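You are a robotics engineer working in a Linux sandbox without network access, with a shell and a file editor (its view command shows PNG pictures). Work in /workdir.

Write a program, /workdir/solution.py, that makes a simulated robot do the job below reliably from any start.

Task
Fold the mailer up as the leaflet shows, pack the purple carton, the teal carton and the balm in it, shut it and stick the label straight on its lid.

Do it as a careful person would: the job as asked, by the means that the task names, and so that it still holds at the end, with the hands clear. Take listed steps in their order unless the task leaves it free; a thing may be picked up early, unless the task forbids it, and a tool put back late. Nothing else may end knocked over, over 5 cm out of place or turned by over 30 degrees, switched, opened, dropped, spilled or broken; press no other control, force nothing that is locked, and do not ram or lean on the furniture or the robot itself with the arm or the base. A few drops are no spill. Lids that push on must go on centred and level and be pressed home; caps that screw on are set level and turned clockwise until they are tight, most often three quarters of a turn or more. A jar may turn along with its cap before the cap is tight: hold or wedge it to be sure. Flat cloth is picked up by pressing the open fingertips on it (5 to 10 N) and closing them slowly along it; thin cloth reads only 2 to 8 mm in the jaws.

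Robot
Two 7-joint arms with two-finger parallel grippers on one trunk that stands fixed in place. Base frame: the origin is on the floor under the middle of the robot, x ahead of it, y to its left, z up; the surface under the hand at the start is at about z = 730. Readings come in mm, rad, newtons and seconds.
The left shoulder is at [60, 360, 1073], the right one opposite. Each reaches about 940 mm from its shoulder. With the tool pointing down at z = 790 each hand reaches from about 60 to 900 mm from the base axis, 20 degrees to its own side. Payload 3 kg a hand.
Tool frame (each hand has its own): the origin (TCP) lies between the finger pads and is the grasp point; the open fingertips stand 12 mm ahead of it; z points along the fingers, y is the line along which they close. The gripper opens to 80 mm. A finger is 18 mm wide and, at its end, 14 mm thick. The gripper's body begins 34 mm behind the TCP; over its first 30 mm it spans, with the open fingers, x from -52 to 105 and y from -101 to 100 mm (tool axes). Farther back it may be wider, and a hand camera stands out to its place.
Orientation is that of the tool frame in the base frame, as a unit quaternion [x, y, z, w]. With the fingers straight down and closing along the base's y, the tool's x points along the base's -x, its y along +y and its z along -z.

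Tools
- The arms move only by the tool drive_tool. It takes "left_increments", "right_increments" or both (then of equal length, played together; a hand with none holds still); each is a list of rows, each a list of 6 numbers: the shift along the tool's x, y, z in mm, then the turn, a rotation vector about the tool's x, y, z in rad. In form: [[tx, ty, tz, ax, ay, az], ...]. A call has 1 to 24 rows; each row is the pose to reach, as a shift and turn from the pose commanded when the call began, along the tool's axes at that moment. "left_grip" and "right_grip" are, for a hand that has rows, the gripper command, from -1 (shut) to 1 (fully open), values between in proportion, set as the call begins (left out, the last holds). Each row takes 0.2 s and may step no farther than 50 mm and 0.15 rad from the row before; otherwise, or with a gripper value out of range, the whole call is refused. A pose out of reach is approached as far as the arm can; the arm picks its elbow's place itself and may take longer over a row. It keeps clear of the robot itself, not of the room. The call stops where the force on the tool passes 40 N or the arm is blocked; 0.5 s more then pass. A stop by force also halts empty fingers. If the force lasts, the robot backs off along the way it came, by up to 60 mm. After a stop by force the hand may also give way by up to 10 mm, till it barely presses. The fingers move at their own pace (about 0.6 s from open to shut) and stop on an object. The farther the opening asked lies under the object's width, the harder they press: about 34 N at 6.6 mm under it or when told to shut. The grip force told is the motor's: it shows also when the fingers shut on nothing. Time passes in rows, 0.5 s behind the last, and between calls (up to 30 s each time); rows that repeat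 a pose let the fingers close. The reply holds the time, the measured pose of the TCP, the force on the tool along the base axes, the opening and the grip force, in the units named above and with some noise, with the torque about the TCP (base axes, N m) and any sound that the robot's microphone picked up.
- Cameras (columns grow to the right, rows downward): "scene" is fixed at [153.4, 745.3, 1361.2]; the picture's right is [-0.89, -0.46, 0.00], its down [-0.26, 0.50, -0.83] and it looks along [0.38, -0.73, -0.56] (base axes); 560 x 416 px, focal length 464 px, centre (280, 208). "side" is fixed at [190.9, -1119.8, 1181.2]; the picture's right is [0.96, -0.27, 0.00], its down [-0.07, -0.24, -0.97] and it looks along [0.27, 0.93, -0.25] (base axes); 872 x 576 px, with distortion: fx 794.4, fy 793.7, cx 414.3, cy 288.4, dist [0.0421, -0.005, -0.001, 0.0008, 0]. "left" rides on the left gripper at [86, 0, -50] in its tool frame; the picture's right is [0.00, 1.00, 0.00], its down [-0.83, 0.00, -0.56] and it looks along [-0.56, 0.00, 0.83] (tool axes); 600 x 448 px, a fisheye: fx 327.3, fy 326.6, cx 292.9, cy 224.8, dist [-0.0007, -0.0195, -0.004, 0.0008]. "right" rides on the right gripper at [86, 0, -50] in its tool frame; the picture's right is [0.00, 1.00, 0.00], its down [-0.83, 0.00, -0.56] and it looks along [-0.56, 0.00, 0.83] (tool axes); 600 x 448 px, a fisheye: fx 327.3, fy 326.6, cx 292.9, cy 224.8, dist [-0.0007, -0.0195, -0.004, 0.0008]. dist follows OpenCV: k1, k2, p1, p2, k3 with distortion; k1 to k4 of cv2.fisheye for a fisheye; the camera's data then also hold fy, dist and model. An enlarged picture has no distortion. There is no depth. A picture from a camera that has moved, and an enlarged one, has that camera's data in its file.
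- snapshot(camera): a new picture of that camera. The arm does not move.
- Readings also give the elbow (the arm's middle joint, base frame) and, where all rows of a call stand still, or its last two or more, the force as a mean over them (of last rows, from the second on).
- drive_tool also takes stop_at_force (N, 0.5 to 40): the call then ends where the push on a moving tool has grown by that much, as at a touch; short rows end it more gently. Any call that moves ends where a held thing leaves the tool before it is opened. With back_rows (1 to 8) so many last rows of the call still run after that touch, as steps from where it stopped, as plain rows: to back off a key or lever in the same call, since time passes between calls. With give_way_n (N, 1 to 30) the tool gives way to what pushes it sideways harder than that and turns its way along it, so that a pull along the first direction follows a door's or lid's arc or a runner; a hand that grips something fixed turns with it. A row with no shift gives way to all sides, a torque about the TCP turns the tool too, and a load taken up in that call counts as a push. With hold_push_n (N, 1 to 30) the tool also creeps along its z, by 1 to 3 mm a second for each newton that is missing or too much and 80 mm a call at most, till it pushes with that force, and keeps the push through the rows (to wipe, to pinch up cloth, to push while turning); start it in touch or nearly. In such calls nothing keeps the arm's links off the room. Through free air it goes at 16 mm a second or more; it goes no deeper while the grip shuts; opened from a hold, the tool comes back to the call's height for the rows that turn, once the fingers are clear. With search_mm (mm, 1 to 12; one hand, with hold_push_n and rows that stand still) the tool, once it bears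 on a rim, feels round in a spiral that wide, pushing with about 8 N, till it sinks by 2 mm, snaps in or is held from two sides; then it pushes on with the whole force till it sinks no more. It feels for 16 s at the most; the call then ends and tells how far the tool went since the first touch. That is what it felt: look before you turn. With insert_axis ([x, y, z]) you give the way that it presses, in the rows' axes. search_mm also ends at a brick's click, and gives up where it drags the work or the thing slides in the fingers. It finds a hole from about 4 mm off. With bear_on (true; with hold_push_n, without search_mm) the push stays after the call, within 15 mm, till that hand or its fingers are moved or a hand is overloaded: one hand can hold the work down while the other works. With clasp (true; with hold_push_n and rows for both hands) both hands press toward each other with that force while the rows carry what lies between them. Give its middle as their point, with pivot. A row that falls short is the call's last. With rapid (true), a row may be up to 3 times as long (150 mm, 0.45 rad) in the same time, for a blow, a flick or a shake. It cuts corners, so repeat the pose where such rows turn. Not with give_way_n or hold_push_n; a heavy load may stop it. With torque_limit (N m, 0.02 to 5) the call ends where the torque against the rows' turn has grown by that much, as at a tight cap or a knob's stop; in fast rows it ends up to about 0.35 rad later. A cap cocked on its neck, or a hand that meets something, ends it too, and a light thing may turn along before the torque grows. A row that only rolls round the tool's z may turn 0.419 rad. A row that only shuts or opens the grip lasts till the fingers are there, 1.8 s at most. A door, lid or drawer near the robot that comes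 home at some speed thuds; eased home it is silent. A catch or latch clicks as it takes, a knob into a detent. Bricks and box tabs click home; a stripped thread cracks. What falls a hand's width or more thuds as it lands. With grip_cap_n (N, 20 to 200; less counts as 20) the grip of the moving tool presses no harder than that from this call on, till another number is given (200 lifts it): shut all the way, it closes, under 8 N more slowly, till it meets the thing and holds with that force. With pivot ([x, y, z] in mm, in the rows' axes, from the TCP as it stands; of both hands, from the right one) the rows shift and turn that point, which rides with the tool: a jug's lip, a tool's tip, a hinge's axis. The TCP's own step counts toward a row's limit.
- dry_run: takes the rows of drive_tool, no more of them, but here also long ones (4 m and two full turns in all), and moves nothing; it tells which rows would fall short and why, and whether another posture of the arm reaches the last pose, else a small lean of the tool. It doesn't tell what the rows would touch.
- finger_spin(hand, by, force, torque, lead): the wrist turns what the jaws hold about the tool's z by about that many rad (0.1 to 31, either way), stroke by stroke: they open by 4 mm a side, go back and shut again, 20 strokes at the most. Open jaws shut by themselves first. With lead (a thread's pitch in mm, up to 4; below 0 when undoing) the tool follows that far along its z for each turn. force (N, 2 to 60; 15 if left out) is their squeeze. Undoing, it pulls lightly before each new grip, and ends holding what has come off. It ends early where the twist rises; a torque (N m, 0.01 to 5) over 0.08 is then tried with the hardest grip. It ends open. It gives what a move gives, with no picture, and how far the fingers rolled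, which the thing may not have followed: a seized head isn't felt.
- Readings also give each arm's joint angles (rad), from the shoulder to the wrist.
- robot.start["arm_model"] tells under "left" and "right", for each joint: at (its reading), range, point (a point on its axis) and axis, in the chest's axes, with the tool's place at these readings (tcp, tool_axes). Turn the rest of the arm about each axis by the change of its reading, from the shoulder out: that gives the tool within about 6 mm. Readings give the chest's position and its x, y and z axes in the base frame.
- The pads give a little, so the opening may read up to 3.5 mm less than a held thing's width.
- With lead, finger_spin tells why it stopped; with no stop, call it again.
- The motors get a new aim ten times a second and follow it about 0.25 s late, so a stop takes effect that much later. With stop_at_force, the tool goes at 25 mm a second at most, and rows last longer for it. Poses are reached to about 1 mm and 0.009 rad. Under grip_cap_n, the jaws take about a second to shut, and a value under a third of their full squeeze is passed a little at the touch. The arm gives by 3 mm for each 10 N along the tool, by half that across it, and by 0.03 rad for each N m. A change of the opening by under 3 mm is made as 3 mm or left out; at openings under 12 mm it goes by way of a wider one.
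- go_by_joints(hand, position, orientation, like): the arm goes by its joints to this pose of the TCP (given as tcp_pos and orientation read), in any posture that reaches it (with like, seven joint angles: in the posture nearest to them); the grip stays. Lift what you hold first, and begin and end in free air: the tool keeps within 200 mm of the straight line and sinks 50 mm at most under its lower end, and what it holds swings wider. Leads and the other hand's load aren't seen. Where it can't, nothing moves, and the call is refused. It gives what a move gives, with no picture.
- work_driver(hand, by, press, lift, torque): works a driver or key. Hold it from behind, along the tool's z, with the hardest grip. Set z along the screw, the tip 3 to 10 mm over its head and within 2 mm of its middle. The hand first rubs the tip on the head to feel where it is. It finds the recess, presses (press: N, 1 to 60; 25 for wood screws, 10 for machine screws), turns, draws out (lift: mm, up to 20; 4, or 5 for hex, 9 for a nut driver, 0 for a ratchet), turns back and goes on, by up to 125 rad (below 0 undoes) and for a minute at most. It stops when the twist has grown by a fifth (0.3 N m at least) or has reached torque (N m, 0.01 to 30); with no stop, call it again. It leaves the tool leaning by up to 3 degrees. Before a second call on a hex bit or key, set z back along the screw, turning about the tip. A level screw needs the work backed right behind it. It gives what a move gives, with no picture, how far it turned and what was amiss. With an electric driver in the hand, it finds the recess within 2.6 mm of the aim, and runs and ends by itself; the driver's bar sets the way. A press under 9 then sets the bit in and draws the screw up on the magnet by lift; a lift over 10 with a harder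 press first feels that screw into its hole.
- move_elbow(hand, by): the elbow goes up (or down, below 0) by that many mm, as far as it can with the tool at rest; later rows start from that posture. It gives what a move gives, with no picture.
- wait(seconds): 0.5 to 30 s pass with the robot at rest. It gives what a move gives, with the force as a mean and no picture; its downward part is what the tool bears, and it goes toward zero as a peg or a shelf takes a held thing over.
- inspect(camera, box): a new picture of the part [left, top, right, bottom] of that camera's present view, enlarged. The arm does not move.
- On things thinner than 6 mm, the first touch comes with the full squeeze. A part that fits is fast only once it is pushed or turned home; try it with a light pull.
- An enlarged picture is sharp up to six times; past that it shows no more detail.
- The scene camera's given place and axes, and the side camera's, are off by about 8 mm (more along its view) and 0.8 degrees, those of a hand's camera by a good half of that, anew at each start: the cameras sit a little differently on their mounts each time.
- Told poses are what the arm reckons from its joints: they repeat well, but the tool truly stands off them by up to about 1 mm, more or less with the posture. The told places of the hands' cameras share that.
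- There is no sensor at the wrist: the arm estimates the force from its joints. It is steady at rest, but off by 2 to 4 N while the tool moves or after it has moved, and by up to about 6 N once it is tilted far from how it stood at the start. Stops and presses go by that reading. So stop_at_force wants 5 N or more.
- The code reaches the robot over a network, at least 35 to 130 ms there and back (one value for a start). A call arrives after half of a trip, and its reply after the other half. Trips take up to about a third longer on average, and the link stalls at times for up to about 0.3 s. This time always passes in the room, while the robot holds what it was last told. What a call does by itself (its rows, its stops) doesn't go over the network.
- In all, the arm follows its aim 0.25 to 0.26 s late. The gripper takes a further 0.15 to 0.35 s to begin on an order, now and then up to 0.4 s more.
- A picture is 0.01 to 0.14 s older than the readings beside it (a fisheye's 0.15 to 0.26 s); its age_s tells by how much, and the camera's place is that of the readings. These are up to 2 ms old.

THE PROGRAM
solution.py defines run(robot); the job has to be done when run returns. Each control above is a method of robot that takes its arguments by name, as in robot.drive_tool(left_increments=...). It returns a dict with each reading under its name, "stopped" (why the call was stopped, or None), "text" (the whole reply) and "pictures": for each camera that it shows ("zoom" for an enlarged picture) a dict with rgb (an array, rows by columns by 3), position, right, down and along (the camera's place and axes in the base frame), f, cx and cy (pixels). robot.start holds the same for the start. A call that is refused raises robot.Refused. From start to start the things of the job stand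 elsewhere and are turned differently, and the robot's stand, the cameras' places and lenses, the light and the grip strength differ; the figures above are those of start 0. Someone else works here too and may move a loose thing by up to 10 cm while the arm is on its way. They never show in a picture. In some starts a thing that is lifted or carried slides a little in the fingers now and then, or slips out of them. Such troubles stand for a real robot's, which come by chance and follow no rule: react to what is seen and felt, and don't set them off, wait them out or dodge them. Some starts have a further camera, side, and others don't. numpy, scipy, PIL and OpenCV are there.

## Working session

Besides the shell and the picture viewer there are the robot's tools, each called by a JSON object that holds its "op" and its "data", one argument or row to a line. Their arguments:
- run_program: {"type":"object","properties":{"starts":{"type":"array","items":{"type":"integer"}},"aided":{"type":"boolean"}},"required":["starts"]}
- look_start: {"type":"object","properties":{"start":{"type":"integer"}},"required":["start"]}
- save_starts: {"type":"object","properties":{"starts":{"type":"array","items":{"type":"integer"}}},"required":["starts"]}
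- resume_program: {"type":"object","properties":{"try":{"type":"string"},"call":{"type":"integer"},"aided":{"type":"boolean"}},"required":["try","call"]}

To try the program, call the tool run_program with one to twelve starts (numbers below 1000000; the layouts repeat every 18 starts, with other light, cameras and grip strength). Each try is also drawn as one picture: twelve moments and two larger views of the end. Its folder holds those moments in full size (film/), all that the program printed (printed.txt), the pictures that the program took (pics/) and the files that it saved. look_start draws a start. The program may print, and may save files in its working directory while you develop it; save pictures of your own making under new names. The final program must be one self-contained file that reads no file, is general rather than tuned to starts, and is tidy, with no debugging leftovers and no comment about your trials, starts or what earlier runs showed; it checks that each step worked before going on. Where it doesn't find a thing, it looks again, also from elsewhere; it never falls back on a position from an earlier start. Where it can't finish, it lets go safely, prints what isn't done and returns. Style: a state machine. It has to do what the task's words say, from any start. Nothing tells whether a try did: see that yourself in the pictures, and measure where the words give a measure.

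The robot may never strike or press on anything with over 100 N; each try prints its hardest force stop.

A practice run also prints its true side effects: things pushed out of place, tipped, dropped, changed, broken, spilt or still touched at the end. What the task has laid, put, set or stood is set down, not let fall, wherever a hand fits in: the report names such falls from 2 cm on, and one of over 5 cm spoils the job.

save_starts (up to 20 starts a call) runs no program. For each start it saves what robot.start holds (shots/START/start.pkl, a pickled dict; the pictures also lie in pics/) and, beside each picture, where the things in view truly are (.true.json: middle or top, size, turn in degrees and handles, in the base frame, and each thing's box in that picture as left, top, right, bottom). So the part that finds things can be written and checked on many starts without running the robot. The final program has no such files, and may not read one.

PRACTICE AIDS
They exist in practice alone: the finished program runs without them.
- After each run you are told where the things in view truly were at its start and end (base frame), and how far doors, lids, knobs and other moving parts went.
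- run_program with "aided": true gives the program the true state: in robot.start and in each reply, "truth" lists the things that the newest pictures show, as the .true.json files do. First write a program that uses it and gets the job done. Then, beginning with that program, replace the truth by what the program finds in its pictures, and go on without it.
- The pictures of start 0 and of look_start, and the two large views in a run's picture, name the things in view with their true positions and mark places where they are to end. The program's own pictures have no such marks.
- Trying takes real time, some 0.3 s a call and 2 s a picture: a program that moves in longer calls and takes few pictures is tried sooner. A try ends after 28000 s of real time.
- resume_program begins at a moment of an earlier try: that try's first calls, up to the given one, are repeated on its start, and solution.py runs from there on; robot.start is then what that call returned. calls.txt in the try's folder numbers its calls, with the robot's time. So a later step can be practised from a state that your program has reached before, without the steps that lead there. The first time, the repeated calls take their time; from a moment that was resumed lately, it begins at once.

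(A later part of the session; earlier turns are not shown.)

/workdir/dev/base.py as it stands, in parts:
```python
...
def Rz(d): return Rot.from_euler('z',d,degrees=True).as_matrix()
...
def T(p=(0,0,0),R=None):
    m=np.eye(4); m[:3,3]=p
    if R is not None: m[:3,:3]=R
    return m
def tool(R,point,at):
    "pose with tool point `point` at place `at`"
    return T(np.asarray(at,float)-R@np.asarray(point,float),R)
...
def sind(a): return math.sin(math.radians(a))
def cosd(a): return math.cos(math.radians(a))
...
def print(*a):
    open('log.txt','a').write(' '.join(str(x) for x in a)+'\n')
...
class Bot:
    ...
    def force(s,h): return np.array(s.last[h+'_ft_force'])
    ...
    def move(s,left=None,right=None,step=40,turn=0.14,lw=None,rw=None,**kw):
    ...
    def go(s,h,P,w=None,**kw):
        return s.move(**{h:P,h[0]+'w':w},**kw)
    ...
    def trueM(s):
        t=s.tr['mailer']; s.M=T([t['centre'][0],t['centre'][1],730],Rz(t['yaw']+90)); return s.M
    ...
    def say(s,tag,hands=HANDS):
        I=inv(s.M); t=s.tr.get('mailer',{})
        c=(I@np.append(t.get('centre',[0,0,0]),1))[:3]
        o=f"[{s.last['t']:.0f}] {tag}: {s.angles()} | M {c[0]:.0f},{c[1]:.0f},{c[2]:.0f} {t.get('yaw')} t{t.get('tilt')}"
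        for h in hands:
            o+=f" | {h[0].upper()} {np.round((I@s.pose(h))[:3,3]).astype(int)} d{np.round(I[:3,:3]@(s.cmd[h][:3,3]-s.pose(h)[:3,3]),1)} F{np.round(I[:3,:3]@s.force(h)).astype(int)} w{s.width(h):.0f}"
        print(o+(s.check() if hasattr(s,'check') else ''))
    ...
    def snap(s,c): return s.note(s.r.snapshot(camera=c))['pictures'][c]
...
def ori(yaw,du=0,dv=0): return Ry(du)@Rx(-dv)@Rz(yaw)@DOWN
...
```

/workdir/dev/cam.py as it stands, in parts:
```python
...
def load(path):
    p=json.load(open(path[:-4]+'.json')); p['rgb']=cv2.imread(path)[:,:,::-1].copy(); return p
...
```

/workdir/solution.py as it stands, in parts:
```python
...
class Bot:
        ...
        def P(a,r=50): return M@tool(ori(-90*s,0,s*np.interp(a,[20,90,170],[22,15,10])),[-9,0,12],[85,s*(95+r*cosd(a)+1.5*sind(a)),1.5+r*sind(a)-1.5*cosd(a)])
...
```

```bash
cd /workdir; ls; cat dev/base.py; cat dev/clear.py; cat dev/mk.sh dev/last.sh; cat dev/cam.py
```

```text
dev
pics
runs
shots
solution.py
start0
v
import numpy as np, cv2, math, time
np.set_printoptions(suppress=True,linewidth=200,formatter={'float_kind':lambda x:'%.1f'%x})
from scipy.spatial.transform import Rotation as Rot

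DOWN=np.diag([-1.,1,-1])
def Rz(d): return Rot.from_euler('z',d,degrees=True).as_matrix()
def Ry(d): return Rot.from_euler('y',d,degrees=True).as_matrix()
def Rx(d): return Rot.from_euler('x',d,degrees=True).as_matrix()
def T(p=(0,0,0),R=None):
    m=np.eye(4); m[:3,3]=p
    if R is not None: m[:3,:3]=R
    return m
def tool(R,point,at):
    "pose with tool point `point` at place `at`"
    return T(np.asarray(at,float)-R@np.asarray(point,float),R)
inv=np.linalg.inv
def sind(a): return math.sin(math.radians(a))
def cosd(a): return math.cos(math.radians(a))
def grip(w): return float(np.clip(w/40-1,-1,1))
HANDS=('left','right')
KNOWN=['t','chest position','chest axes']+[h+x for h in HANDS for x in ('_tcp_pos','_orientation','_ft_force','_wrist_torque','_gripper_width','_gripper_force','_joint angles','_elbow'," joints allow a turn about the tool's z of")]
def print(*a):
    open('log.txt','a').write(' '.join(str(x) for x in a)+'\n')
def between(A,B,t):
    rv=Rot.from_matrix(A[:3,:3].T@B[:3,:3]).as_rotvec()
    return T(A[:3,3]+(B[:3,3]-A[:3,3])*t,A[:3,:3]@Rot.from_rotvec(rv*t).as_matrix())
def apart(A,B):
    return np.linalg.norm(A[:3,3]-B[:3,3]),Rot.from_matrix(A[:3,:3].T@B[:3,:3]).magnitude()
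class Bot:
    def __init__(s,robot):
        s.r=robot; s.last=robot.start
        s.cmd={h:s.pose(h) for h in HANDS}
        s.tr={}; s.note(robot.start); s.M=np.eye(4)
    def note(s,r):
        if 'left_tcp_pos' in r: s.last=r
        s.fresh=[t['name'] for t in r.get('truth',[])]
        for t in r.get('truth',[]): s.tr[t['name']]=t
        return r
    def pose(s,h): return T(s.last[h+'_tcp_pos'],Rot.from_quat(s.last[h+'_orientation']).as_matrix())
    def force(s,h): return np.array(s.last[h+'_ft_force'])
    def width(s,h): return s.last[h+'_gripper_width']
    def move(s,left=None,right=None,step=40,turn=0.14,lw=None,rw=None,**kw):
        paths={h:([p] if isinstance(p,np.ndarray) else list(p)) for h,p in zip(HANDS,(left,right)) if p is not None}
        n=max(len(p) for p in paths.values())
        for p in paths.values(): p+= [p[-1]]*(n-len(p))
        rows={h:[] for h in paths}; prev={h:s.cmd[h] for h in paths}
        for k in range(n):
            m=1
            for h in paths:
                d,a=apart(prev[h],paths[h][k]); m=max(m,math.ceil(d/step),math.ceil(a/turn))
            for h in paths:
                rows[h]+=[between(prev[h],paths[h][k],j/m) for j in range(1,m+1)]; prev[h]=paths[h][k]
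        N=len(next(iter(rows.values())))
        for i in range(0,N,24):
            a=dict(kw)
            for h in rows:
                I=inv(s.cmd[h])
                a[h+'_increments']=[[float(x) for x in list((I@P)[:3,3])+list(Rot.from_matrix((I@P)[:3,:3]).as_rotvec())] for P in rows[h][i:i+24]]
            if lw is not None: a['left_grip']=grip(lw)
            if rw is not None: a['right_grip']=grip(rw)
            s.note(s.r.drive_tool(**a))
            for h in rows: s.cmd[h]=rows[h][i:i+24][-1]
            for line in s.last['text'].split('\n'):
                if line.split(':')[0] not in KNOWN and 'stops so far' not in line and 'ruth' not in line and 'mean force' not in line: print('  TEXT',line[:200])
            if s.last['stopped']:
                for h in (HANDS if 'force on the tool passed' in s.last['text'] else rows): s.cmd[h]=s.pose(h)
                break
        return s.last
    def go(s,h,P,w=None,**kw):
        return s.move(**{h:P,h[0]+'w':w},**kw)
    def setw(s,h,w,**kw): return s.go(h,[s.cmd[h]],w,**kw)
    def settle(s,h,P,n=2,tol=0.3):
        s.go(h,P)
        for _ in range(n):
            Q=s.pose(h); d,a=apart(P,Q)
            if d<tol and a<0.003: break
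            s.go(h,P@inv(Q)@s.cmd[h])
        s.cmd[h]=P.copy()
    # practice only
    def trueM(s):
        t=s.tr['mailer']; s.M=T([t['centre'][0],t['centre'][1],730],Rz(t['yaw']+90)); return s.M
    def angles(s):
        return ' '.join('%s=%.0f'%(''.join(w[0] for w in n.split()[1:]).upper(),s.tr[n]['now']) for n in sorted(s.fresh) if abs(s.tr[n].get('now',0))>1.5)
    def say(s,tag,hands=HANDS):
        I=inv(s.M); t=s.tr.get('mailer',{})
        c=(I@np.append(t.get('centre',[0,0,0]),1))[:3]
        o=f"[{s.last['t']:.0f}] {tag}: {s.angles()} | M {c[0]:.0f},{c[1]:.0f},{c[2]:.0f} {t.get('yaw')} t{t.get('tilt')}"
        for h in hands:
            o+=f" | {h[0].upper()} {np.round((I@s.pose(h))[:3,3]).astype(int)} d{np.round(I[:3,:3]@(s.cmd[h][:3,3]-s.pose(h)[:3,3]),1)} F{np.round(I[:3,:3]@s.force(h)).astype(int)} w{s.width(h):.0f}"
        print(o+(s.check() if hasattr(s,'check') else ''))
    def zoom(s,c,P,size=300):
        pic=s.r.start['pictures'].get(c) if c in('side','scene') and c in s.r.start.get('pictures',{}) else None
        if pic is None:
            if not hasattr(s,'fixed'): s.fixed={}
            if c not in s.fixed or c in HANDS: s.fixed[c]=s.r.snapshot(camera=c)['pictures'][c]
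            pic=s.fixed[c]
        W=(s.M@np.append(P,1))[:3]
        uv=project(pic,W); r=size/2*pic['f']/np.linalg.norm(W-pic['position'])
        H,Wd=pic['rgb'].shape[:2]
        box=[max(0,uv[0]-r),max(0,uv[1]-r*.7),min(Wd-1,uv[0]+r),min(H-1,uv[1]+r*.7)]
        return s.note(s.r.inspect(camera=c,box=[int(x) for x in box]))
    def snap(s,c): return s.note(s.r.snapshot(camera=c))['pictures'][c]
def project(pic,P):
    P=np.asarray(P,float)-np.asarray(pic['position'])
    x,y,z=P@np.asarray(pic['right']),P@np.asarray(pic['down']),P@np.asarray(pic['along'])
    f=pic['f'];fy=pic.get('fy',f);m=pic.get('model')
    if m=='fisheye':
        r=np.hypot(x,y)+1e-9; t=np.arctan2(r,z); k=pic['dist']
        td=t*(1+k[0]*t**2+k[1]*t**4+k[2]*t**6+k[3]*t**8)
        td=np.where(t>1.35,9,td)
        a,b=x/r*td,y/r*td
    else:
        z=np.maximum(z,1e-3)
        a,b=x/z,y/z
        if m:
            k1,k2,p1,p2,k3=pic['dist']; r2=a*a+b*b; s=1+k1*r2+k2*r2*r2+k3*r2**3
            a,b=a*s+2*p1*a*b+p2*(r2+2*a*a),b*s+p1*(r2+2*b*b)+2*p2*a*b
    return np.stack([f*a+pic['cx'],fy*b+pic['cy']],-1)

def ori(yaw,du=0,dv=0): return Ry(du)@Rx(-dv)@Rz(yaw)@DOWN
SIDE={1:'left',-1:'right'}

# ---- practice only: clearance checks
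def _panels():
    P={'base':(None,None,None,[(-61.5,-98.3),(61.5,-98.3),(61.5,98.3),(-61.5,98.3)])}
    rect=lambda a,b,c,d:[(a,c),(b,c),(b,d),(a,d)]
    P['front wall']=('base',(-61.5,0),(0,1),rect(-124,-61.5,-95,95))
    P['back wall']=('base',(61.5,0),(0,-1),rect(61.5,124,-95,95))
    P['lid']=('back wall',(124,0),(0,-1),rect(124,244,-87,87))
    P['tuck flap']=('lid',(244,0),(0,-1),[(244,-83),(285,-83),(300,-68),(300,68),(285,83),(244,83)])
    for s,n in((1,'left'),(-1,'right')):
        m=lambda pts:[(u,s*v) for u,v in pts]
        for k,w in((-1,'front'),(1,'back')):
            P[f'{n} {w} ear']=(w+' wall',(0,s*95),(s,0),m([(k*64,95),(k*121,95),(k*119,130),(k*106,152),(k*64,152)]))
        P[n+' lid wing']=('lid',(0,s*87),(s,0),m([(127,87),(238,87),(219,141),(178,141),(146,120)]))
        P[n+' outer wall']=('base',(0,s*98.4),(s,0),m(rect(-63,63,98.4,161)))
        P[n+' wall top']=(n+' outer wall',(0,s*161),(s,0),m(rect(-60,60,161,168)))
        P[n+' inner wall']=(n+' wall top',(0,s*168),(s,0),m([(-60,168),(60,168),(56.5,229.5),(-56.5,229.5)]))
    return P
_P=_panels()
def _frames(ang):
    F={}
    for n,(par,pt,ax,_) in _P.items():
        if par is None: F[n]=np.eye(4); continue
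        R=Rot.from_rotvec(np.radians(ang.get(n,0))*np.array([*ax,0.])).as_matrix()
        F[n]=F[par]@tool(R,[*pt,1.5],[*pt,1.5])
    return F
def _fill(poly,step=5):
    poly=np.array(poly,np.float32); lo,hi=poly.min(0),poly.max(0)
    pts=[(x,y) for x in np.arange(lo[0],hi[0],step*2) for y in np.arange(lo[1],hi[1],step*2) if cv2.pointPolygonTest(poly,(float(x),float(y)),False)>=0]
    for a,c in zip(poly,np.roll(poly,-1,0)):
        pts+=list(np.linspace(a,c,int(np.linalg.norm(a-c)/3)+2))
    return np.c_[np.array(pts),np.full(len(pts),1.5),np.ones(len(pts))]
_PP={n:_fill(p[3]) for n,p in _P.items()}
def _boxes(w):
    B={'body':[(-21,21,-98,98,-46,-34),(-31,31,-102,102,-85,-46),(-31,31,-70,70,-100,-85)],'box':[(-52,-30,-20,20,-78,-42)],
       'cam':[(78,105,-16,16,-74,-46),(30,80,-10,10,-85,-58)],'wrist':[(-44,44,-30,30,-270,-100),(-30,30,-44,44,-270,-100)]}
    B['finger']=[(-10.5,10.5,*sorted((s*w/2,s*(w/2+y))),z0,z1) for s in(1,-1) for y,z0,z1 in((18,-14,-5.5),(25,-34,-14))]
    B['tip']=[(-9,9,*sorted((s*w/2,s*(w/2+13.2))),-5.5,12) for s in(1,-1)]
    return {k:np.array(v,float) for k,v in B.items()}
def _sd(pts,bx):
    c=(bx[:,0::2]+bx[:,1::2])/2; e=(bx[:,1::2]-bx[:,0::2])/2
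    q=np.abs(pts[:,None,:3]-c)-e
    return (np.linalg.norm(np.maximum(q,0),axis=2)+np.minimum(q.max(2),0)).min()
def _edges(bx):
    o=[]
    for b in bx:
        for i in range(3):
            t=np.linspace(b[2*i],b[2*i+1],int((b[2*i+1]-b[2*i])/7)+2); j,k=(i+1)%3,(i+2)%3
            for a in b[2*j:2*j+2]:
                for c in b[2*k:2*k+2]:
                    p=np.ones((len(t),4)); p[:,i]=t; p[:,j]=a; p[:,k]=c; o.append(p)
    return np.vstack(o)
def hands_gap(A,wa,B,wb):
    if np.linalg.norm(A[:3,3]-B[:3,3])>480: return 999,''
    best=(999,'')
    for X,wx,Y,wy,f in((A,wa,B,wb,0),(B,wb,A,wa,1)):
        by=_boxes(wy); al=np.vstack(list(by.values()))
        for n,bx in _boxes(wx).items():
            p=_edges(bx)@(inv(Y)@X).T; d=_sd(p,al)
            if d<best[0]: m=min(by,key=lambda k:_sd(p,by[k])); best=(d,f'{m}/{n}' if f else f'{n}/{m}')
    return best
def card_gaps(H,w,ang,limit=4):
    F=_frames(ang); o=[]
    for part,bx in _boxes(w).items():
        if part=='tip': continue
        z=(_edges(bx)@H.T)[:,2].min()
        if z<limit: o.append(f'{part}/table {z:.0f}')
        for n in _P:
            d=_sd(_PP[n]@(inv(H)@F[n]).T,bx)-1.5
            if d<limit: o.append(f'{part}/{n} {d:.0f}')
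    return o
def _check(s):
    ang={n[7:]:t['now'] for n,t in s.tr.items() if 'now' in t and n.startswith('mailer ')}
    t=s.tr['mailer']; I=inv(T([t['centre'][0],t['centre'][1],730],Rz(t['yaw']+90)))
    o=[h[0].upper()+':'+x for h in HANDS if s.pose(h)[2,3]<1020 for x in card_gaps(I@s.pose(h),s.width(h),ang)]
    d,n=hands_gap(s.pose('left'),s.width('left'),s.pose('right'),s.width('right'))
    if d<15: o.append(f'HANDS {n} {d:.0f}')
    return ' !'+', '.join(o) if o else ''
Bot.check=_check
#!/bin/bash
# mk.sh: solution.py = helpers + stdin
cat dev/base.py dev/clear.py - > solution.py
#!/bin/bash
# last.sh [cols] [scale]: print the newest run's log and make a montage of its pictures
R=$(ls -d runs/* | tail -1); echo $R; cat $R/printed.txt $R/log.txt
F=$(ls $R/pics/*.png | grep -v '/000_')
[ -n "$F" ] && python3 dev/mont.py v/a.png ${1:-3} ${2:-0.7} $F
import numpy as np, cv2, json
def load(path):
    p=json.load(open(path[:-4]+'.json')); p['rgb']=cv2.imread(path)[:,:,::-1].copy(); return p
def project(pic,P):
    P=np.asarray(P,float)-np.asarray(pic['position'])
    x,y,z=P@np.asarray(pic['right']),P@np.asarray(pic['down']),P@np.asarray(pic['along'])
    f=pic['f'];fy=pic.get('fy',f);m=pic.get('model')
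    if m=='fisheye':
        r=np.hypot(x,y)+1e-9; t=np.arctan2(r,z); k=pic['dist']
        td=t*(1+k[0]*t**2+k[1]*t**4+k[2]*t**6+k[3]*t**8)
        td=np.where(t>1.35,9,td)
        a,b=x/r*td,y/r*td
    else:
        z=np.maximum(z,1e-3)
        a,b=x/z,y/z
        if m:
            k1,k2,p1,p2,k3=pic['dist']; r2=a*a+b*b; s=1+k1*r2+k2*r2*r2+k3*r2**3
            a,b=a*s+2*p1*a*b+p2*(r2+2*a*a),b*s+p1*(r2+2*b*b)+2*p2*a*b
    return np.stack([f*a+pic['cx'],fy*b+pic['cy']],-1)
def rect(pic,o,ex,ey,w,h,res):
    j,i=np.meshgrid(np.arange(int(w/res)),np.arange(int(h/res)))
    P=np.asarray(o)+(j*res)[...,None]*np.asarray(ex)+(i*res)[...,None]*np.asarray(ey)
    uv=project(pic,P).astype(np.float32)
    return cv2.remap(pic['rgb'],uv[...,0],uv[...,1],cv2.INTER_CUBIC)
```

View /workdir/start0/pics/000_scene.png

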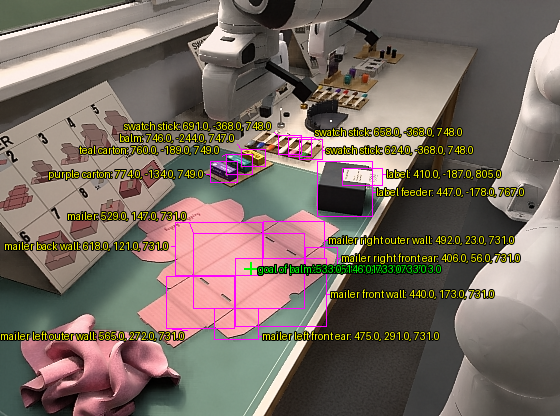

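```bash
cd /workdir; cat dev/tops.py; ls v | head -50; python3 - <<'E'
import json,glob
for s in range(18):
    th={}
    for f in glob.glob(f'shots/{s}/pics/*.true.json')+glob.glob(f'shots/{s}/*.true.json'):
        for t in json.load(open(f))['things']: th[t['name']]=t
    o=f'{s:2d} '
    for n in ('mailer','label feeder','label','purple carton','teal carton','balm'):
        t=th.get(n)
        if t: o+=f"{n[:3]} {t['centre'][0]:.0f},{t['centre'][1]:.0f} y{t.get('yaw')} | "
    print(o, sorted(set(n for n in th if not n.startswith(('mailer','label','purple','teal','balm','goal')))))
E
```

```text
import sys; sys.path.insert(0,'dev')
from cam import *; from mont import mont
import pickle, json
ims=[]
for s in range(18):
    p=load(f'shots/{s}/pics/000_scene.png')
    im=rect(p,[1000,650,730],[0,-1,0],[-1,0,0],1100,800,2.5)
    im=np.ascontiguousarray(im[:,:,::-1])
    for x in range(300,1000,100): cv2.line(im,(0,int((1000-x)/2.5)),(8,int((1000-x)/2.5)),(0,255,255),1)
    for y in range(-400,700,100): cv2.line(im,(int((650-y)/2.5),312),(int((650-y)/2.5),320),(0,255,255) if y else (0,0,255),1)
    ims.append(im)
mont(ims,4,'v/a.png',1.0,list(range(18)))
a.png
b.png
c.png
 0 mai 529,147 y-106.0 | lab 447,-178 y-76.0 | lab 410,-187 y-76.0 | pur 774,-134 y-12.0 | tea 760,-189 y-15.0 | bal 746,-244 y-18.0 |  ['swatch stick']
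 1 mai 431,87 y-102.0 | lab 402,-305 y-120.0 | lab 369,-285 y-120.0 | pur 579,-269 y84.0 | tea 636,-277 y82.0 | bal 691,-285 y79.0 |  ['goods board', 'swatch stick']
 2 mai 456,146 y-96.0 | lab 486,-188 y-58.0 | lab 453,-208 y-58.0 | pur 748,-180 y-102.0 | tea 693,-165 y-105.0 | bal 639,-151 y-108.0 |  ['pink towel']
 3 mai 537,90 y-95.0 | lab 457,-303 y-84.0 | lab 420,-307 y-84.0 | pur 654,-221 y93.0 | tea 711,-220 y91.0 | bal 767,-219 y88.0 |  ['swatch stick']
 4 mai 452,220 y18.0 | lab 430,-157 y-112.0 | lab 395,-142 y-112.0 | pur 682,-126 y-138.0 | tea 646,-82 y-140.0 | bal 610,-39 y-143.0 |  ['goods board', 'stick rest', 'swatch stick']
 5 mai 439,159 y-68.0 | lab 307,-256 y-74.0 | pur 555,-172 y75.0 | tea 610,-189 y73.0 | bal 663,-206 y70.0 |  ['goods board']
 6 mai 425,130 y-95.0 | lab 328,-184 y-98.0 | pur 619,-205 y-165.0 | tea 607,-149 y-167.0 | bal 595,-95 y-170.0 |  ['leaflet', 'swatch stick']
 7 mai 431,128 y-104.0 | lab 483,-183 y-117.0 | lab 449,-166 y-117.0 | pur 702,-55 y-11.0 | tea 689,-111 y-13.0 | bal 677,-165 y-16.0 |  ['swatch stick']
 8 mai 404,192 y-79.0 | lab 370,-193 y-63.0 | pur 751,-213 y-114.0 | tea 700,-188 y-116.0 | bal 649,-163 y-119.0 |  ['stick rest', 'swatch stick']
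 9 mai 472,238 y-53.0 | lab 392,-119 y-94.0 | lab 354,-116 y-94.0 | pur 651,-127 y-143.0 | tea 619,-80 y-145.0 | bal 587,-34 y-148.0 |  ['goods board', 'swatch stick']
10 mai 491,289 y-101.0 | lab 366,-79 y-95.0 | pur 719,-14 y-94.0 | tea 662,-8 y-96.0 | bal 606,-2 y-99.0 |  []
11 mai 455,212 y-98.0 | lab 389,-211 y-71.0 | lab 354,-224 y-71.0 | pur 692,-166 y-89.0 | tea 635,-164 y-91.0 | bal 579,-163 y-94.0 |  ['goods board', 'stick rest', 'swatch stick']
12 mai 495,188 y-66.0 | lab 455,-159 y-108.0 | lab 419,-147 y-108.0 | pur 752,-180 y-146.0 | tea 722,-132 y-148.0 | bal 693,-84 y-151.0 |  ['swatch stick']
13 mai 452,232 y-106.0 | lab 410,-158 y-82.0 | lab 372,-163 y-82.0 | pur 698,-30 y-73.0 | tea 643,-45 y-75.0 | bal 589,-60 y-78.0 |  ['goods board', 'swatch stick']
14 mai 461,299 y-52.0 | lab 369,-64 y-100.0 | lab 331,-57 y-100.0 | pur 698,-56 y-72.0 | tea 643,-71 y-75.0 | bal 589,-86 y-78.0 |  ['goods board', 'stick rest', 'swatch stick']
15 mai 534,110 y-74.0 | lab 449,-250 y-93.0 | lab 411,-248 y-93.0 | pur 611,-195 y68.0 | tea 663,-218 y66.0 | bal 714,-242 y63.0 |  ['goods board', 'stick rest', 'swatch stick']
16 mai 541,50 y-76.0 | lab 565,-246 y-77.0 | lab 527,-254 y-77.0 | pur 751,-235 y143.0 | tea 787,-191 y141.0 | bal 822,-147 y138.0 |  ['swatch stick']
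17 mai 495,203 y-117.0 | lab 417,-150 y-62.0 | lab 383,-168 y-62.0 | pur 672,-160 y-152.0 | tea 647,-109 y-154.0 | bal 622,-58 y-157.0 |  ['swatch stick']
```

```bash
cd /workdir; python3 dev/tops.py; cp v/a.png v/tops.png
```

```text
(no output)
```

View /workdir/v/tops.png

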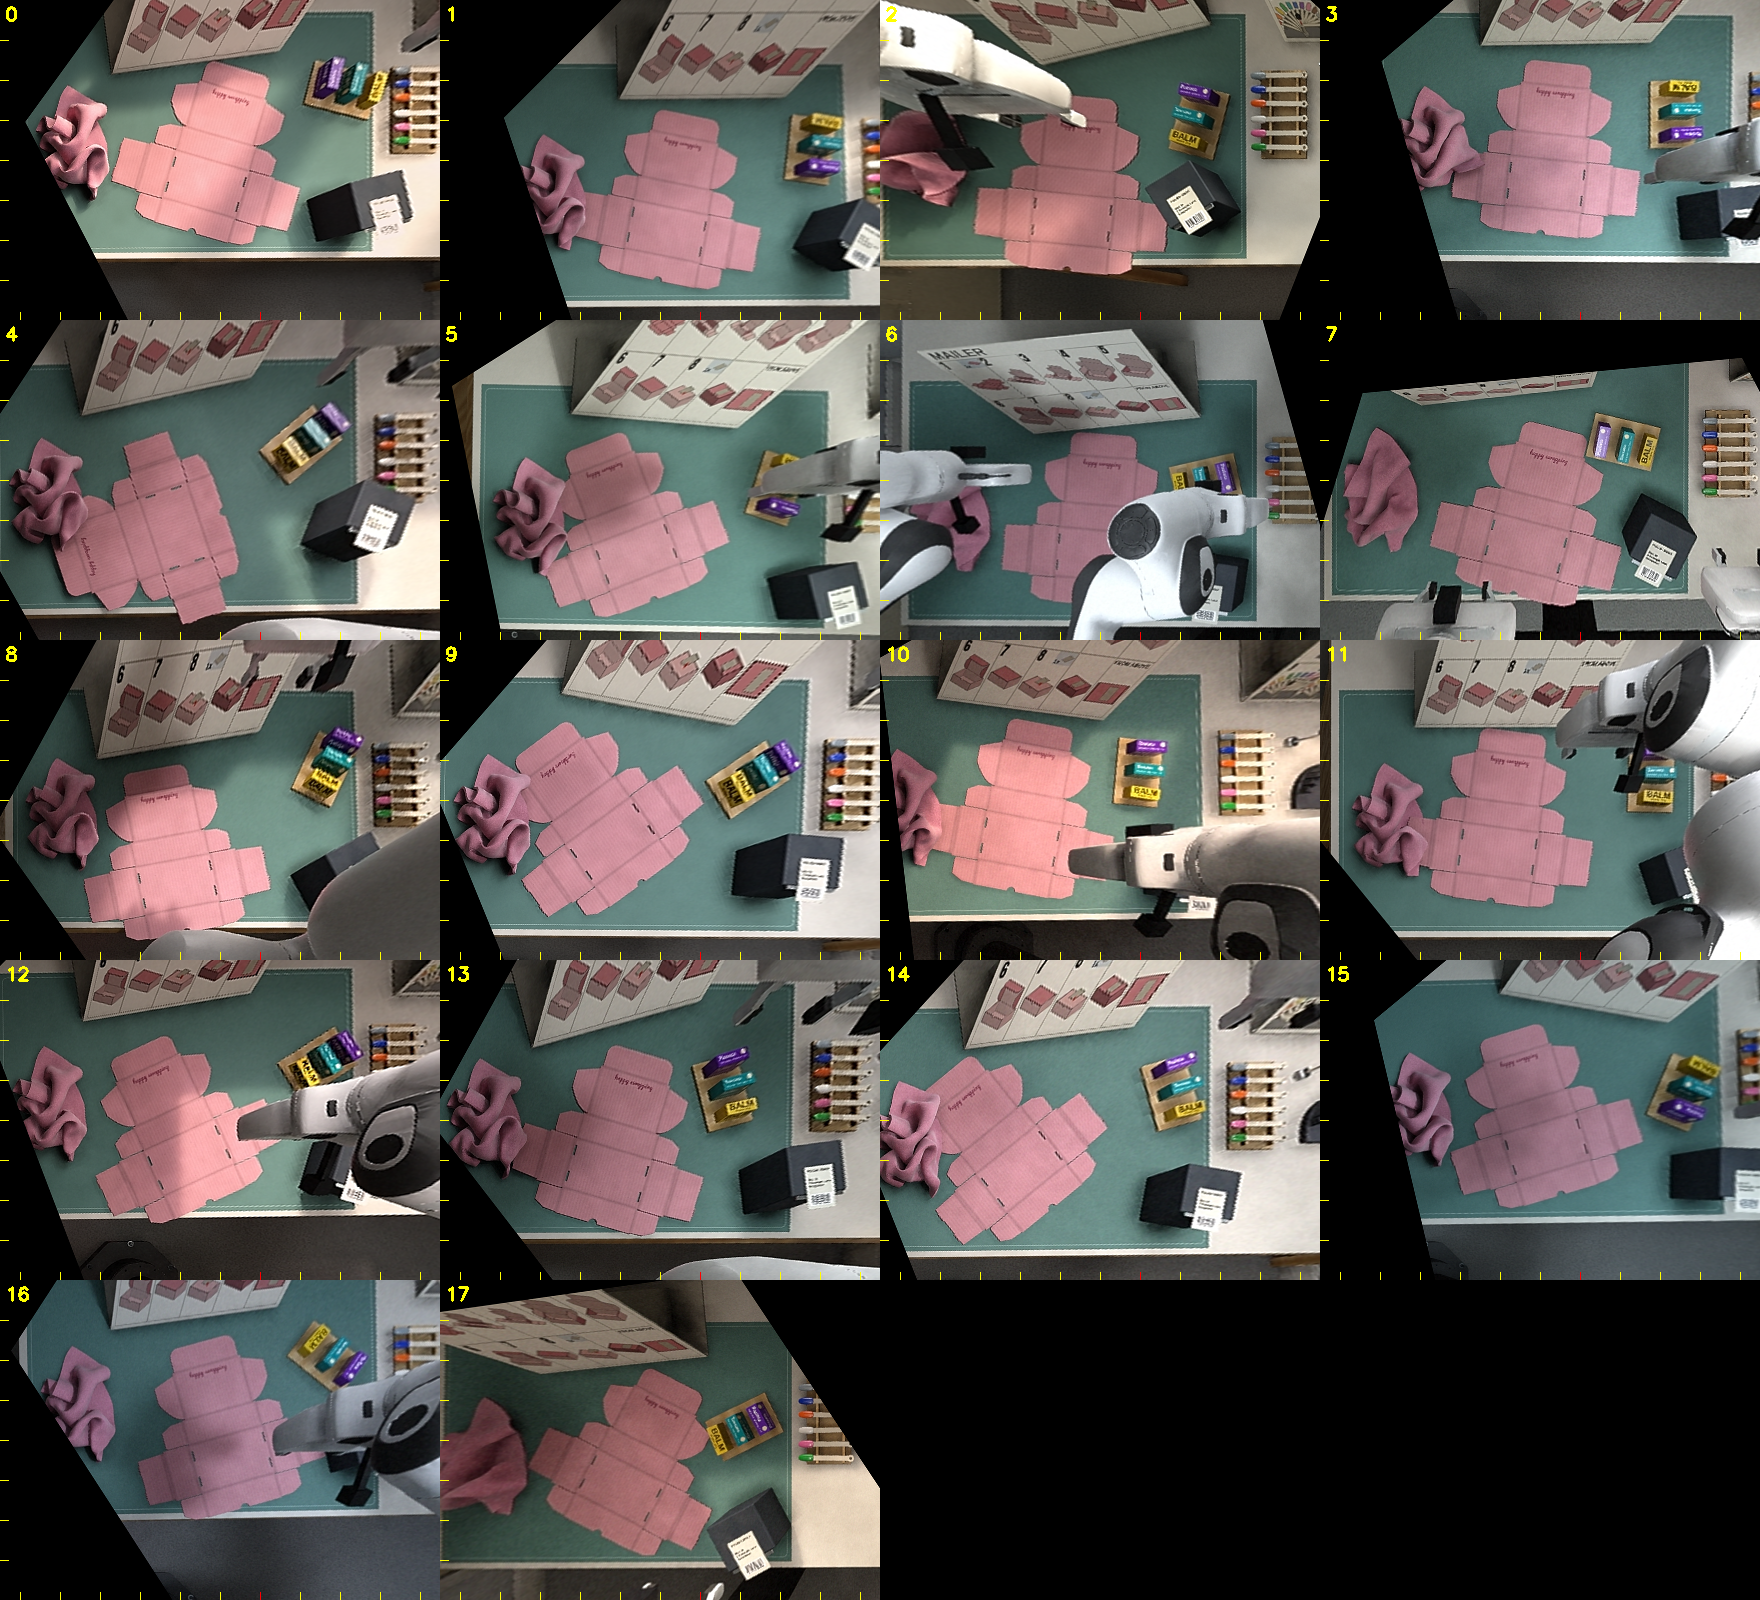

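```bash
cd /workdir; sed -n '/^Bot.check=_check/,$p' solution.py; ls runs; cat runs/024*/log.txt | head -40; cat runs/016*/calls.txt | cut -c1-150 | head -12
```

```text
Bot.check=_check
def press(b,h,P,depth=6):
    "P: pose at which the fingertips just touch the card"
    sh=np.array([60,360 if h=='left' else -360])-P[:2,3]; sh/=np.linalg.norm(sh)
    b.go(h,T([0,0,6])@P)
    b.go(h,[P,T([*(sh*depth*0.3),-depth])@P],step=3)
def run(robot):
    b=Bot(robot); M=b.trueM()
    def two(M,z): return dict(left=M@tool(ori(-90),[0,0,12],[0,130,z]),right=M@tool(ori(90),[0,0,12],[0,-130,z]))
    b.move(**two(M,150),lw=40,rw=40)
    b.move(**two(M,10))
    b.move(**two(M,-1),step=3); b.say('hold')
    M2=T([436,140,730])
    b.move(**two(M2,-1),step=8,turn=0.03); b.say('dragged')
    b.move(**two(M2,100)); M=b.trueM(); print(M[:3,3],b.tr['mailer']['yaw'])
    for s in (1,-1):
        h,o=SIDE[s],SIDE[-s]
        M=b.trueM()
        H=M@tool(ori(90*s,0,-10*s),[9,0,12],[35,-s*52,3])
        w=60
        def L(a,pre): return M@tool(ori(0,0,s*(3+a*0.2)),[0,s*w/2,12],[85,s*(95+(57-pre)*cosd(a)+1.5*sind(a)),(57-pre)*sind(a)+0.3])
        b.move(**{o:T([0,0,90])@H,h:T([0,0,90])@L(0,-6),o[0]+'w':80,h[0]+'w':w})
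        if s==1: b.snap('scene')
        press(b,o,H); b.say('hold')
        b.go(h,T([0,0,8])@L(0,-6)); b.go(h,[L(0,-6),L(0,2.5)],step=3); b.say('in')
        b.go(h,[L(a,2.5) for a in range(5,50,5)],step=5); b.say('lifted')
        b.go(h,[L(a,2.5) for a in (40,35,30,25)]+[L(25,-6)],step=5); b.say('off')
        def P(a,r=50): return M@tool(ori(-90*s,0,s*np.interp(a,[20,90,170],[22,15,10])),[-9,0,12],[85,s*(95+r*cosd(a)+1.5*sind(a)),1.5+r*sind(a)-1.5*cosd(a)])
        b.go(h,[T([0,0,25])@L(25,-8),T([0,0,35])@P(8,70)],0); b.go(h,[P(8,66),P(9,52)],step=10); b.say('under')
        b.go(h,[P(a) for a in range(20,171,10)]); b.say('over')
        b.go(h,[P(a) for a in range(160,70,-10)]); b.say('released')
        b.move(**{h:T([0,0,70])@b.cmd[h],o:T([0,0,100])@H})
    b.snap('scene')
002_start0
003_start0
004_start0
005_start0
006_start0
007_start0
008_start0
009_start0
010_start0
011_start0
012_start0
013_start0
014_start0
015_start0
016_start0
017_start0
018_start0
019_start0
020_start0
021_start0
022_start0
023_start0
024_start0
[6] hold:  | M 0,0,1 -106.0 t0 | L [  0 129  15] d[0.2 0.6 -3.9] F[-3  1  9] w40 | R [   0 -130   15] d[-0.4 -0.3 -4.3] F[-2 -4 10] w40
[10] dragged:  | M -76,-27,2 -92.0 t0 | L [-121   93   15] d[-2.0 -0.6 -4.0] F[4 2 9] w39 | R [ -50 -155   15] d[-2.1 -2.1 -4.2] F[ 2  3 11] w40
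[447.0 142.0 730.0] -92.0
[17] hold:  | M -0,0,1 -92.0 t0 | L [ 84 128 104] d[0.7 0.3 0.1] F[0 1 0] w60 | R [ 35 -45  16] d[-1.6 -1.7 -6.1] F[-1  0 12] w80
[20] in:  | M 0,-1,1 -92.0 t0 | L [ 85 122  14] d[0.4 -1.4 -0.3] F[-1  5  2] w61 | R [ 35 -46  17] d[-1.6 -1.0 -6.4] F[-2 -1 12] w80
[23] lifted: LBE=7 | M 0,-1,1 -92.0 t0 | L [ 85 107  57] d[0.2 0.3 0.0] F[ 0  3 -1] w60 | R [ 35 -46  17] d[-1.4 -0.5 -6.3] F[-3 -1 12] w80
[25] off: LBE=7 | M 0,-1,1 -92.0 t0 | L [ 84 124  43] d[1.0 0.3 -0.3] F[-1  0  1] w60 | R [ 35 -46  17] d[-1.4 -0.5 -6.3] F[-3 -2 13] w80
[30] under: LBE=7 | M 0,-2,1 -92.0 t0 | L [ 85 162  17] d[-0.2 -2.9 -1.2] F[-3  8  2] w0 | R [ 35 -46  17] d[-1.5 -0.3 -6.4] F[-3 -3 13] w80
[34] over: LBE=9 | M 0,-2,1 -92.0 t0 | L [85 57 22] d[0.2 -0.2 0.4] F[-1  1  1] w0 | R [ 35 -46  17] d[-1.6 -0.3 -6.4] F[-3 -2 12] w80
[36] released: LBE=9 | M 0,-2,1 -92.0 t0 | L [ 84 116  60] d[0.7 1.0 -0.3] F[-3  2  0] w0 | R [ 35 -46  17] d[-1.6 -0.3 -6.4] F[-3 -4 13] w80
[44] hold: LBE=9 | M 0,0,1 -92.0 t0 | L [35 45 16] d[-1.4 1.0 -5.8] F[-2  0 15] w80 | R [  85 -129  104] d[0.2 -0.1 -0.6] F[0 1 0] w60
[46] in: LBE=9 | M 0,0,1 -92.0 t0 | L [35 45 16] d[-1.4 1.0 -5.8] F[-2  0 15] w80 | R [  85 -123   14] d[-0.2 2.3 -0.2] F[ 0 -6  3] w61
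[50] lifted: LBE=9 RBE=7 | M -0,1,1 -92.0 t0 | L [35 45 16] d[-1.3 0.6 -5.8] F[ 0  1 14] w80 | R [  85 -108   57] d[0.1 -0.1 -0.6] F[0 0 0] w60
[52] off: LBE=9 RBE=7 | M -0,1,1 -92.0 t0 | L [35 45 16] d[-1.3 0.6 -5.8] F[ 0  1 14] w80 | R [  85 -125   43] d[0.1 0.1 -0.1] F[-2  0  0] w60
  TEXT stopped in row 13 (right hand): the force on the tool passed its limit at 57 N (the readings are from after the stop); the commanded pose is now the measured one
  TEXT stopped in row 4 (right hand): the force on the tool passed its limit at 48 N (the readings are from after the stop); the commanded pose is now the measured one
[57] under: LBE=9 RBE=7 | M 1,0,1 -92.0 t0 | L [36 44 17] d[0.0 0.0 0.0] F[0 0 1] w80 | R [  85 -174   53] d[0.0 0.0 0.0] F[ 1 -2  0] w0
[61] over: LBE=9 RBE=7 | M 1,0,1 -92.0 t0 | L [35 46 16] d[1.1 -1.2 0.7] F[0 0 0] w80 | R [ 82 -54  25] d[3.2 -2.5 -3.3] F[-2 -1  0] w0
[63] released: LBE=9 RBE=7 | M 1,0,1 -92.0 t0 | L [35 46 16] d[1.2 -1.3 0.7] F[0 1 0] w80 | R [  82 -115   63] d[2.9 -2.6 -3.1] F[0 0 0] w0
1 3.4 s drive_tool
2 4.8 s drive_tool
3 6.1 s drive_tool
4 9.7 s drive_tool
5 10.9 s drive_tool
6 13.8 s drive_tool
7 13.9 s snapshot
8 16.9 s drive_tool
9 17.6 s drive_tool
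10 19.2 s drive_tool
11 22.3 s drive_tool
12 23.7 s drive_tool
```

```bash
cd /workdir; cat >> dev/base.py <<'E'
TIP=np.array([0,0,12.])
def press(b,h,P,depth=6):
    "P: pose at which the fingertips just touch the card"
    sh=np.array([60,360 if h=='left' else -360])-P[:2,3]; sh/=np.linalg.norm(sh)
    b.go(h,T([0,0,6])@P)
    b.go(h,[P,T([*(sh*depth*0.3),-depth])@P],step=3)
def up(P,z): return T([0,0,z])@P
def both(f): return dict(left=f(1),right=f(-1))
def drag(b,M2):
    M=b.trueM()
    def two(M,z): return dict(left=M@tool(ori(-90),TIP,[0,130,z]),right=M@tool(ori(90),TIP,[0,-130,z]))
    b.move(**two(M,100),lw=40,rw=40)
    b.move(**two(M,10))
    b.move(**two(M,-1),step=3)
    b.move(**two(M2,-1),step=8,turn=0.03); b.say('dragged')
    b.move(**two(M2,100)); M=b.trueM(); print(M[:3,3],b.tr['mailer']['yaw'])
E
dev/mk.sh <<'E'
def run(robot):
    b=Bot(robot); M=b.trueM()
    drag(b,T([410,212,730],Rz(1)))
    M=b.trueM()
    w=60
    def L(s,a,pre): return M@tool(ori(0,0,s*(4+a*0.3)),[0,s*w/2,12],[85,s*(95+(57-pre)*cosd(a)+1.5*sind(a)),(57-pre)*sind(a)+0.5])
    b.move(**both(lambda s:up(L(s,0,-6),60)),lw=w,rw=w)
    b.move(**both(lambda s:up(L(s,0,-6),6)))
    b.move(**both(lambda s:[L(s,0,-6),L(s,0,4.5)]),step=3); b.say('in')
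    for a,pre in ((8,4.5),(16,4.5),(25,4),(35,3),(45,2),(55,1)):
        b.move(**both(lambda s:L(s,a,pre)),step=4); b.say(f'a={a}')
    b.snap('scene')
    b.move(**both(lambda s:[L(s,40,0),L(s,28,0),L(s,28,-8)]),step=5); b.say('off')
    b.move(**both(lambda s:up(L(s,28,-8),80))); b.say('up')
    # negative range of the front hinge
    H=M@tool(ori(0),TIP,[40,0,3]); H=M@tool(ori(90),TIP,[10,-40,3])
    b.move(right=up(H,60),left=M@tool(ori(0,-15),TIP,[-112,130,100]),rw=40,lw=0)
    press(b,'right',H,4)
    def F(a): return M@tool(ori(0,-15),TIP,[-61.5-52*cosd(a),85,3+52*sind(a)])
    b.go('left',[up(F(0),30),F(0)])
    for a in (-10,-20,-30,-45,-60):
        b.go('left',F(a),step=4); b.say(f'neg {a}')
        if np.linalg.norm(b.force('left'))>14: break
    b.snap('scene')
    b.go('left',up(F(0),30),step=8); b.say('rel')
E
```

```text
(no output)
```

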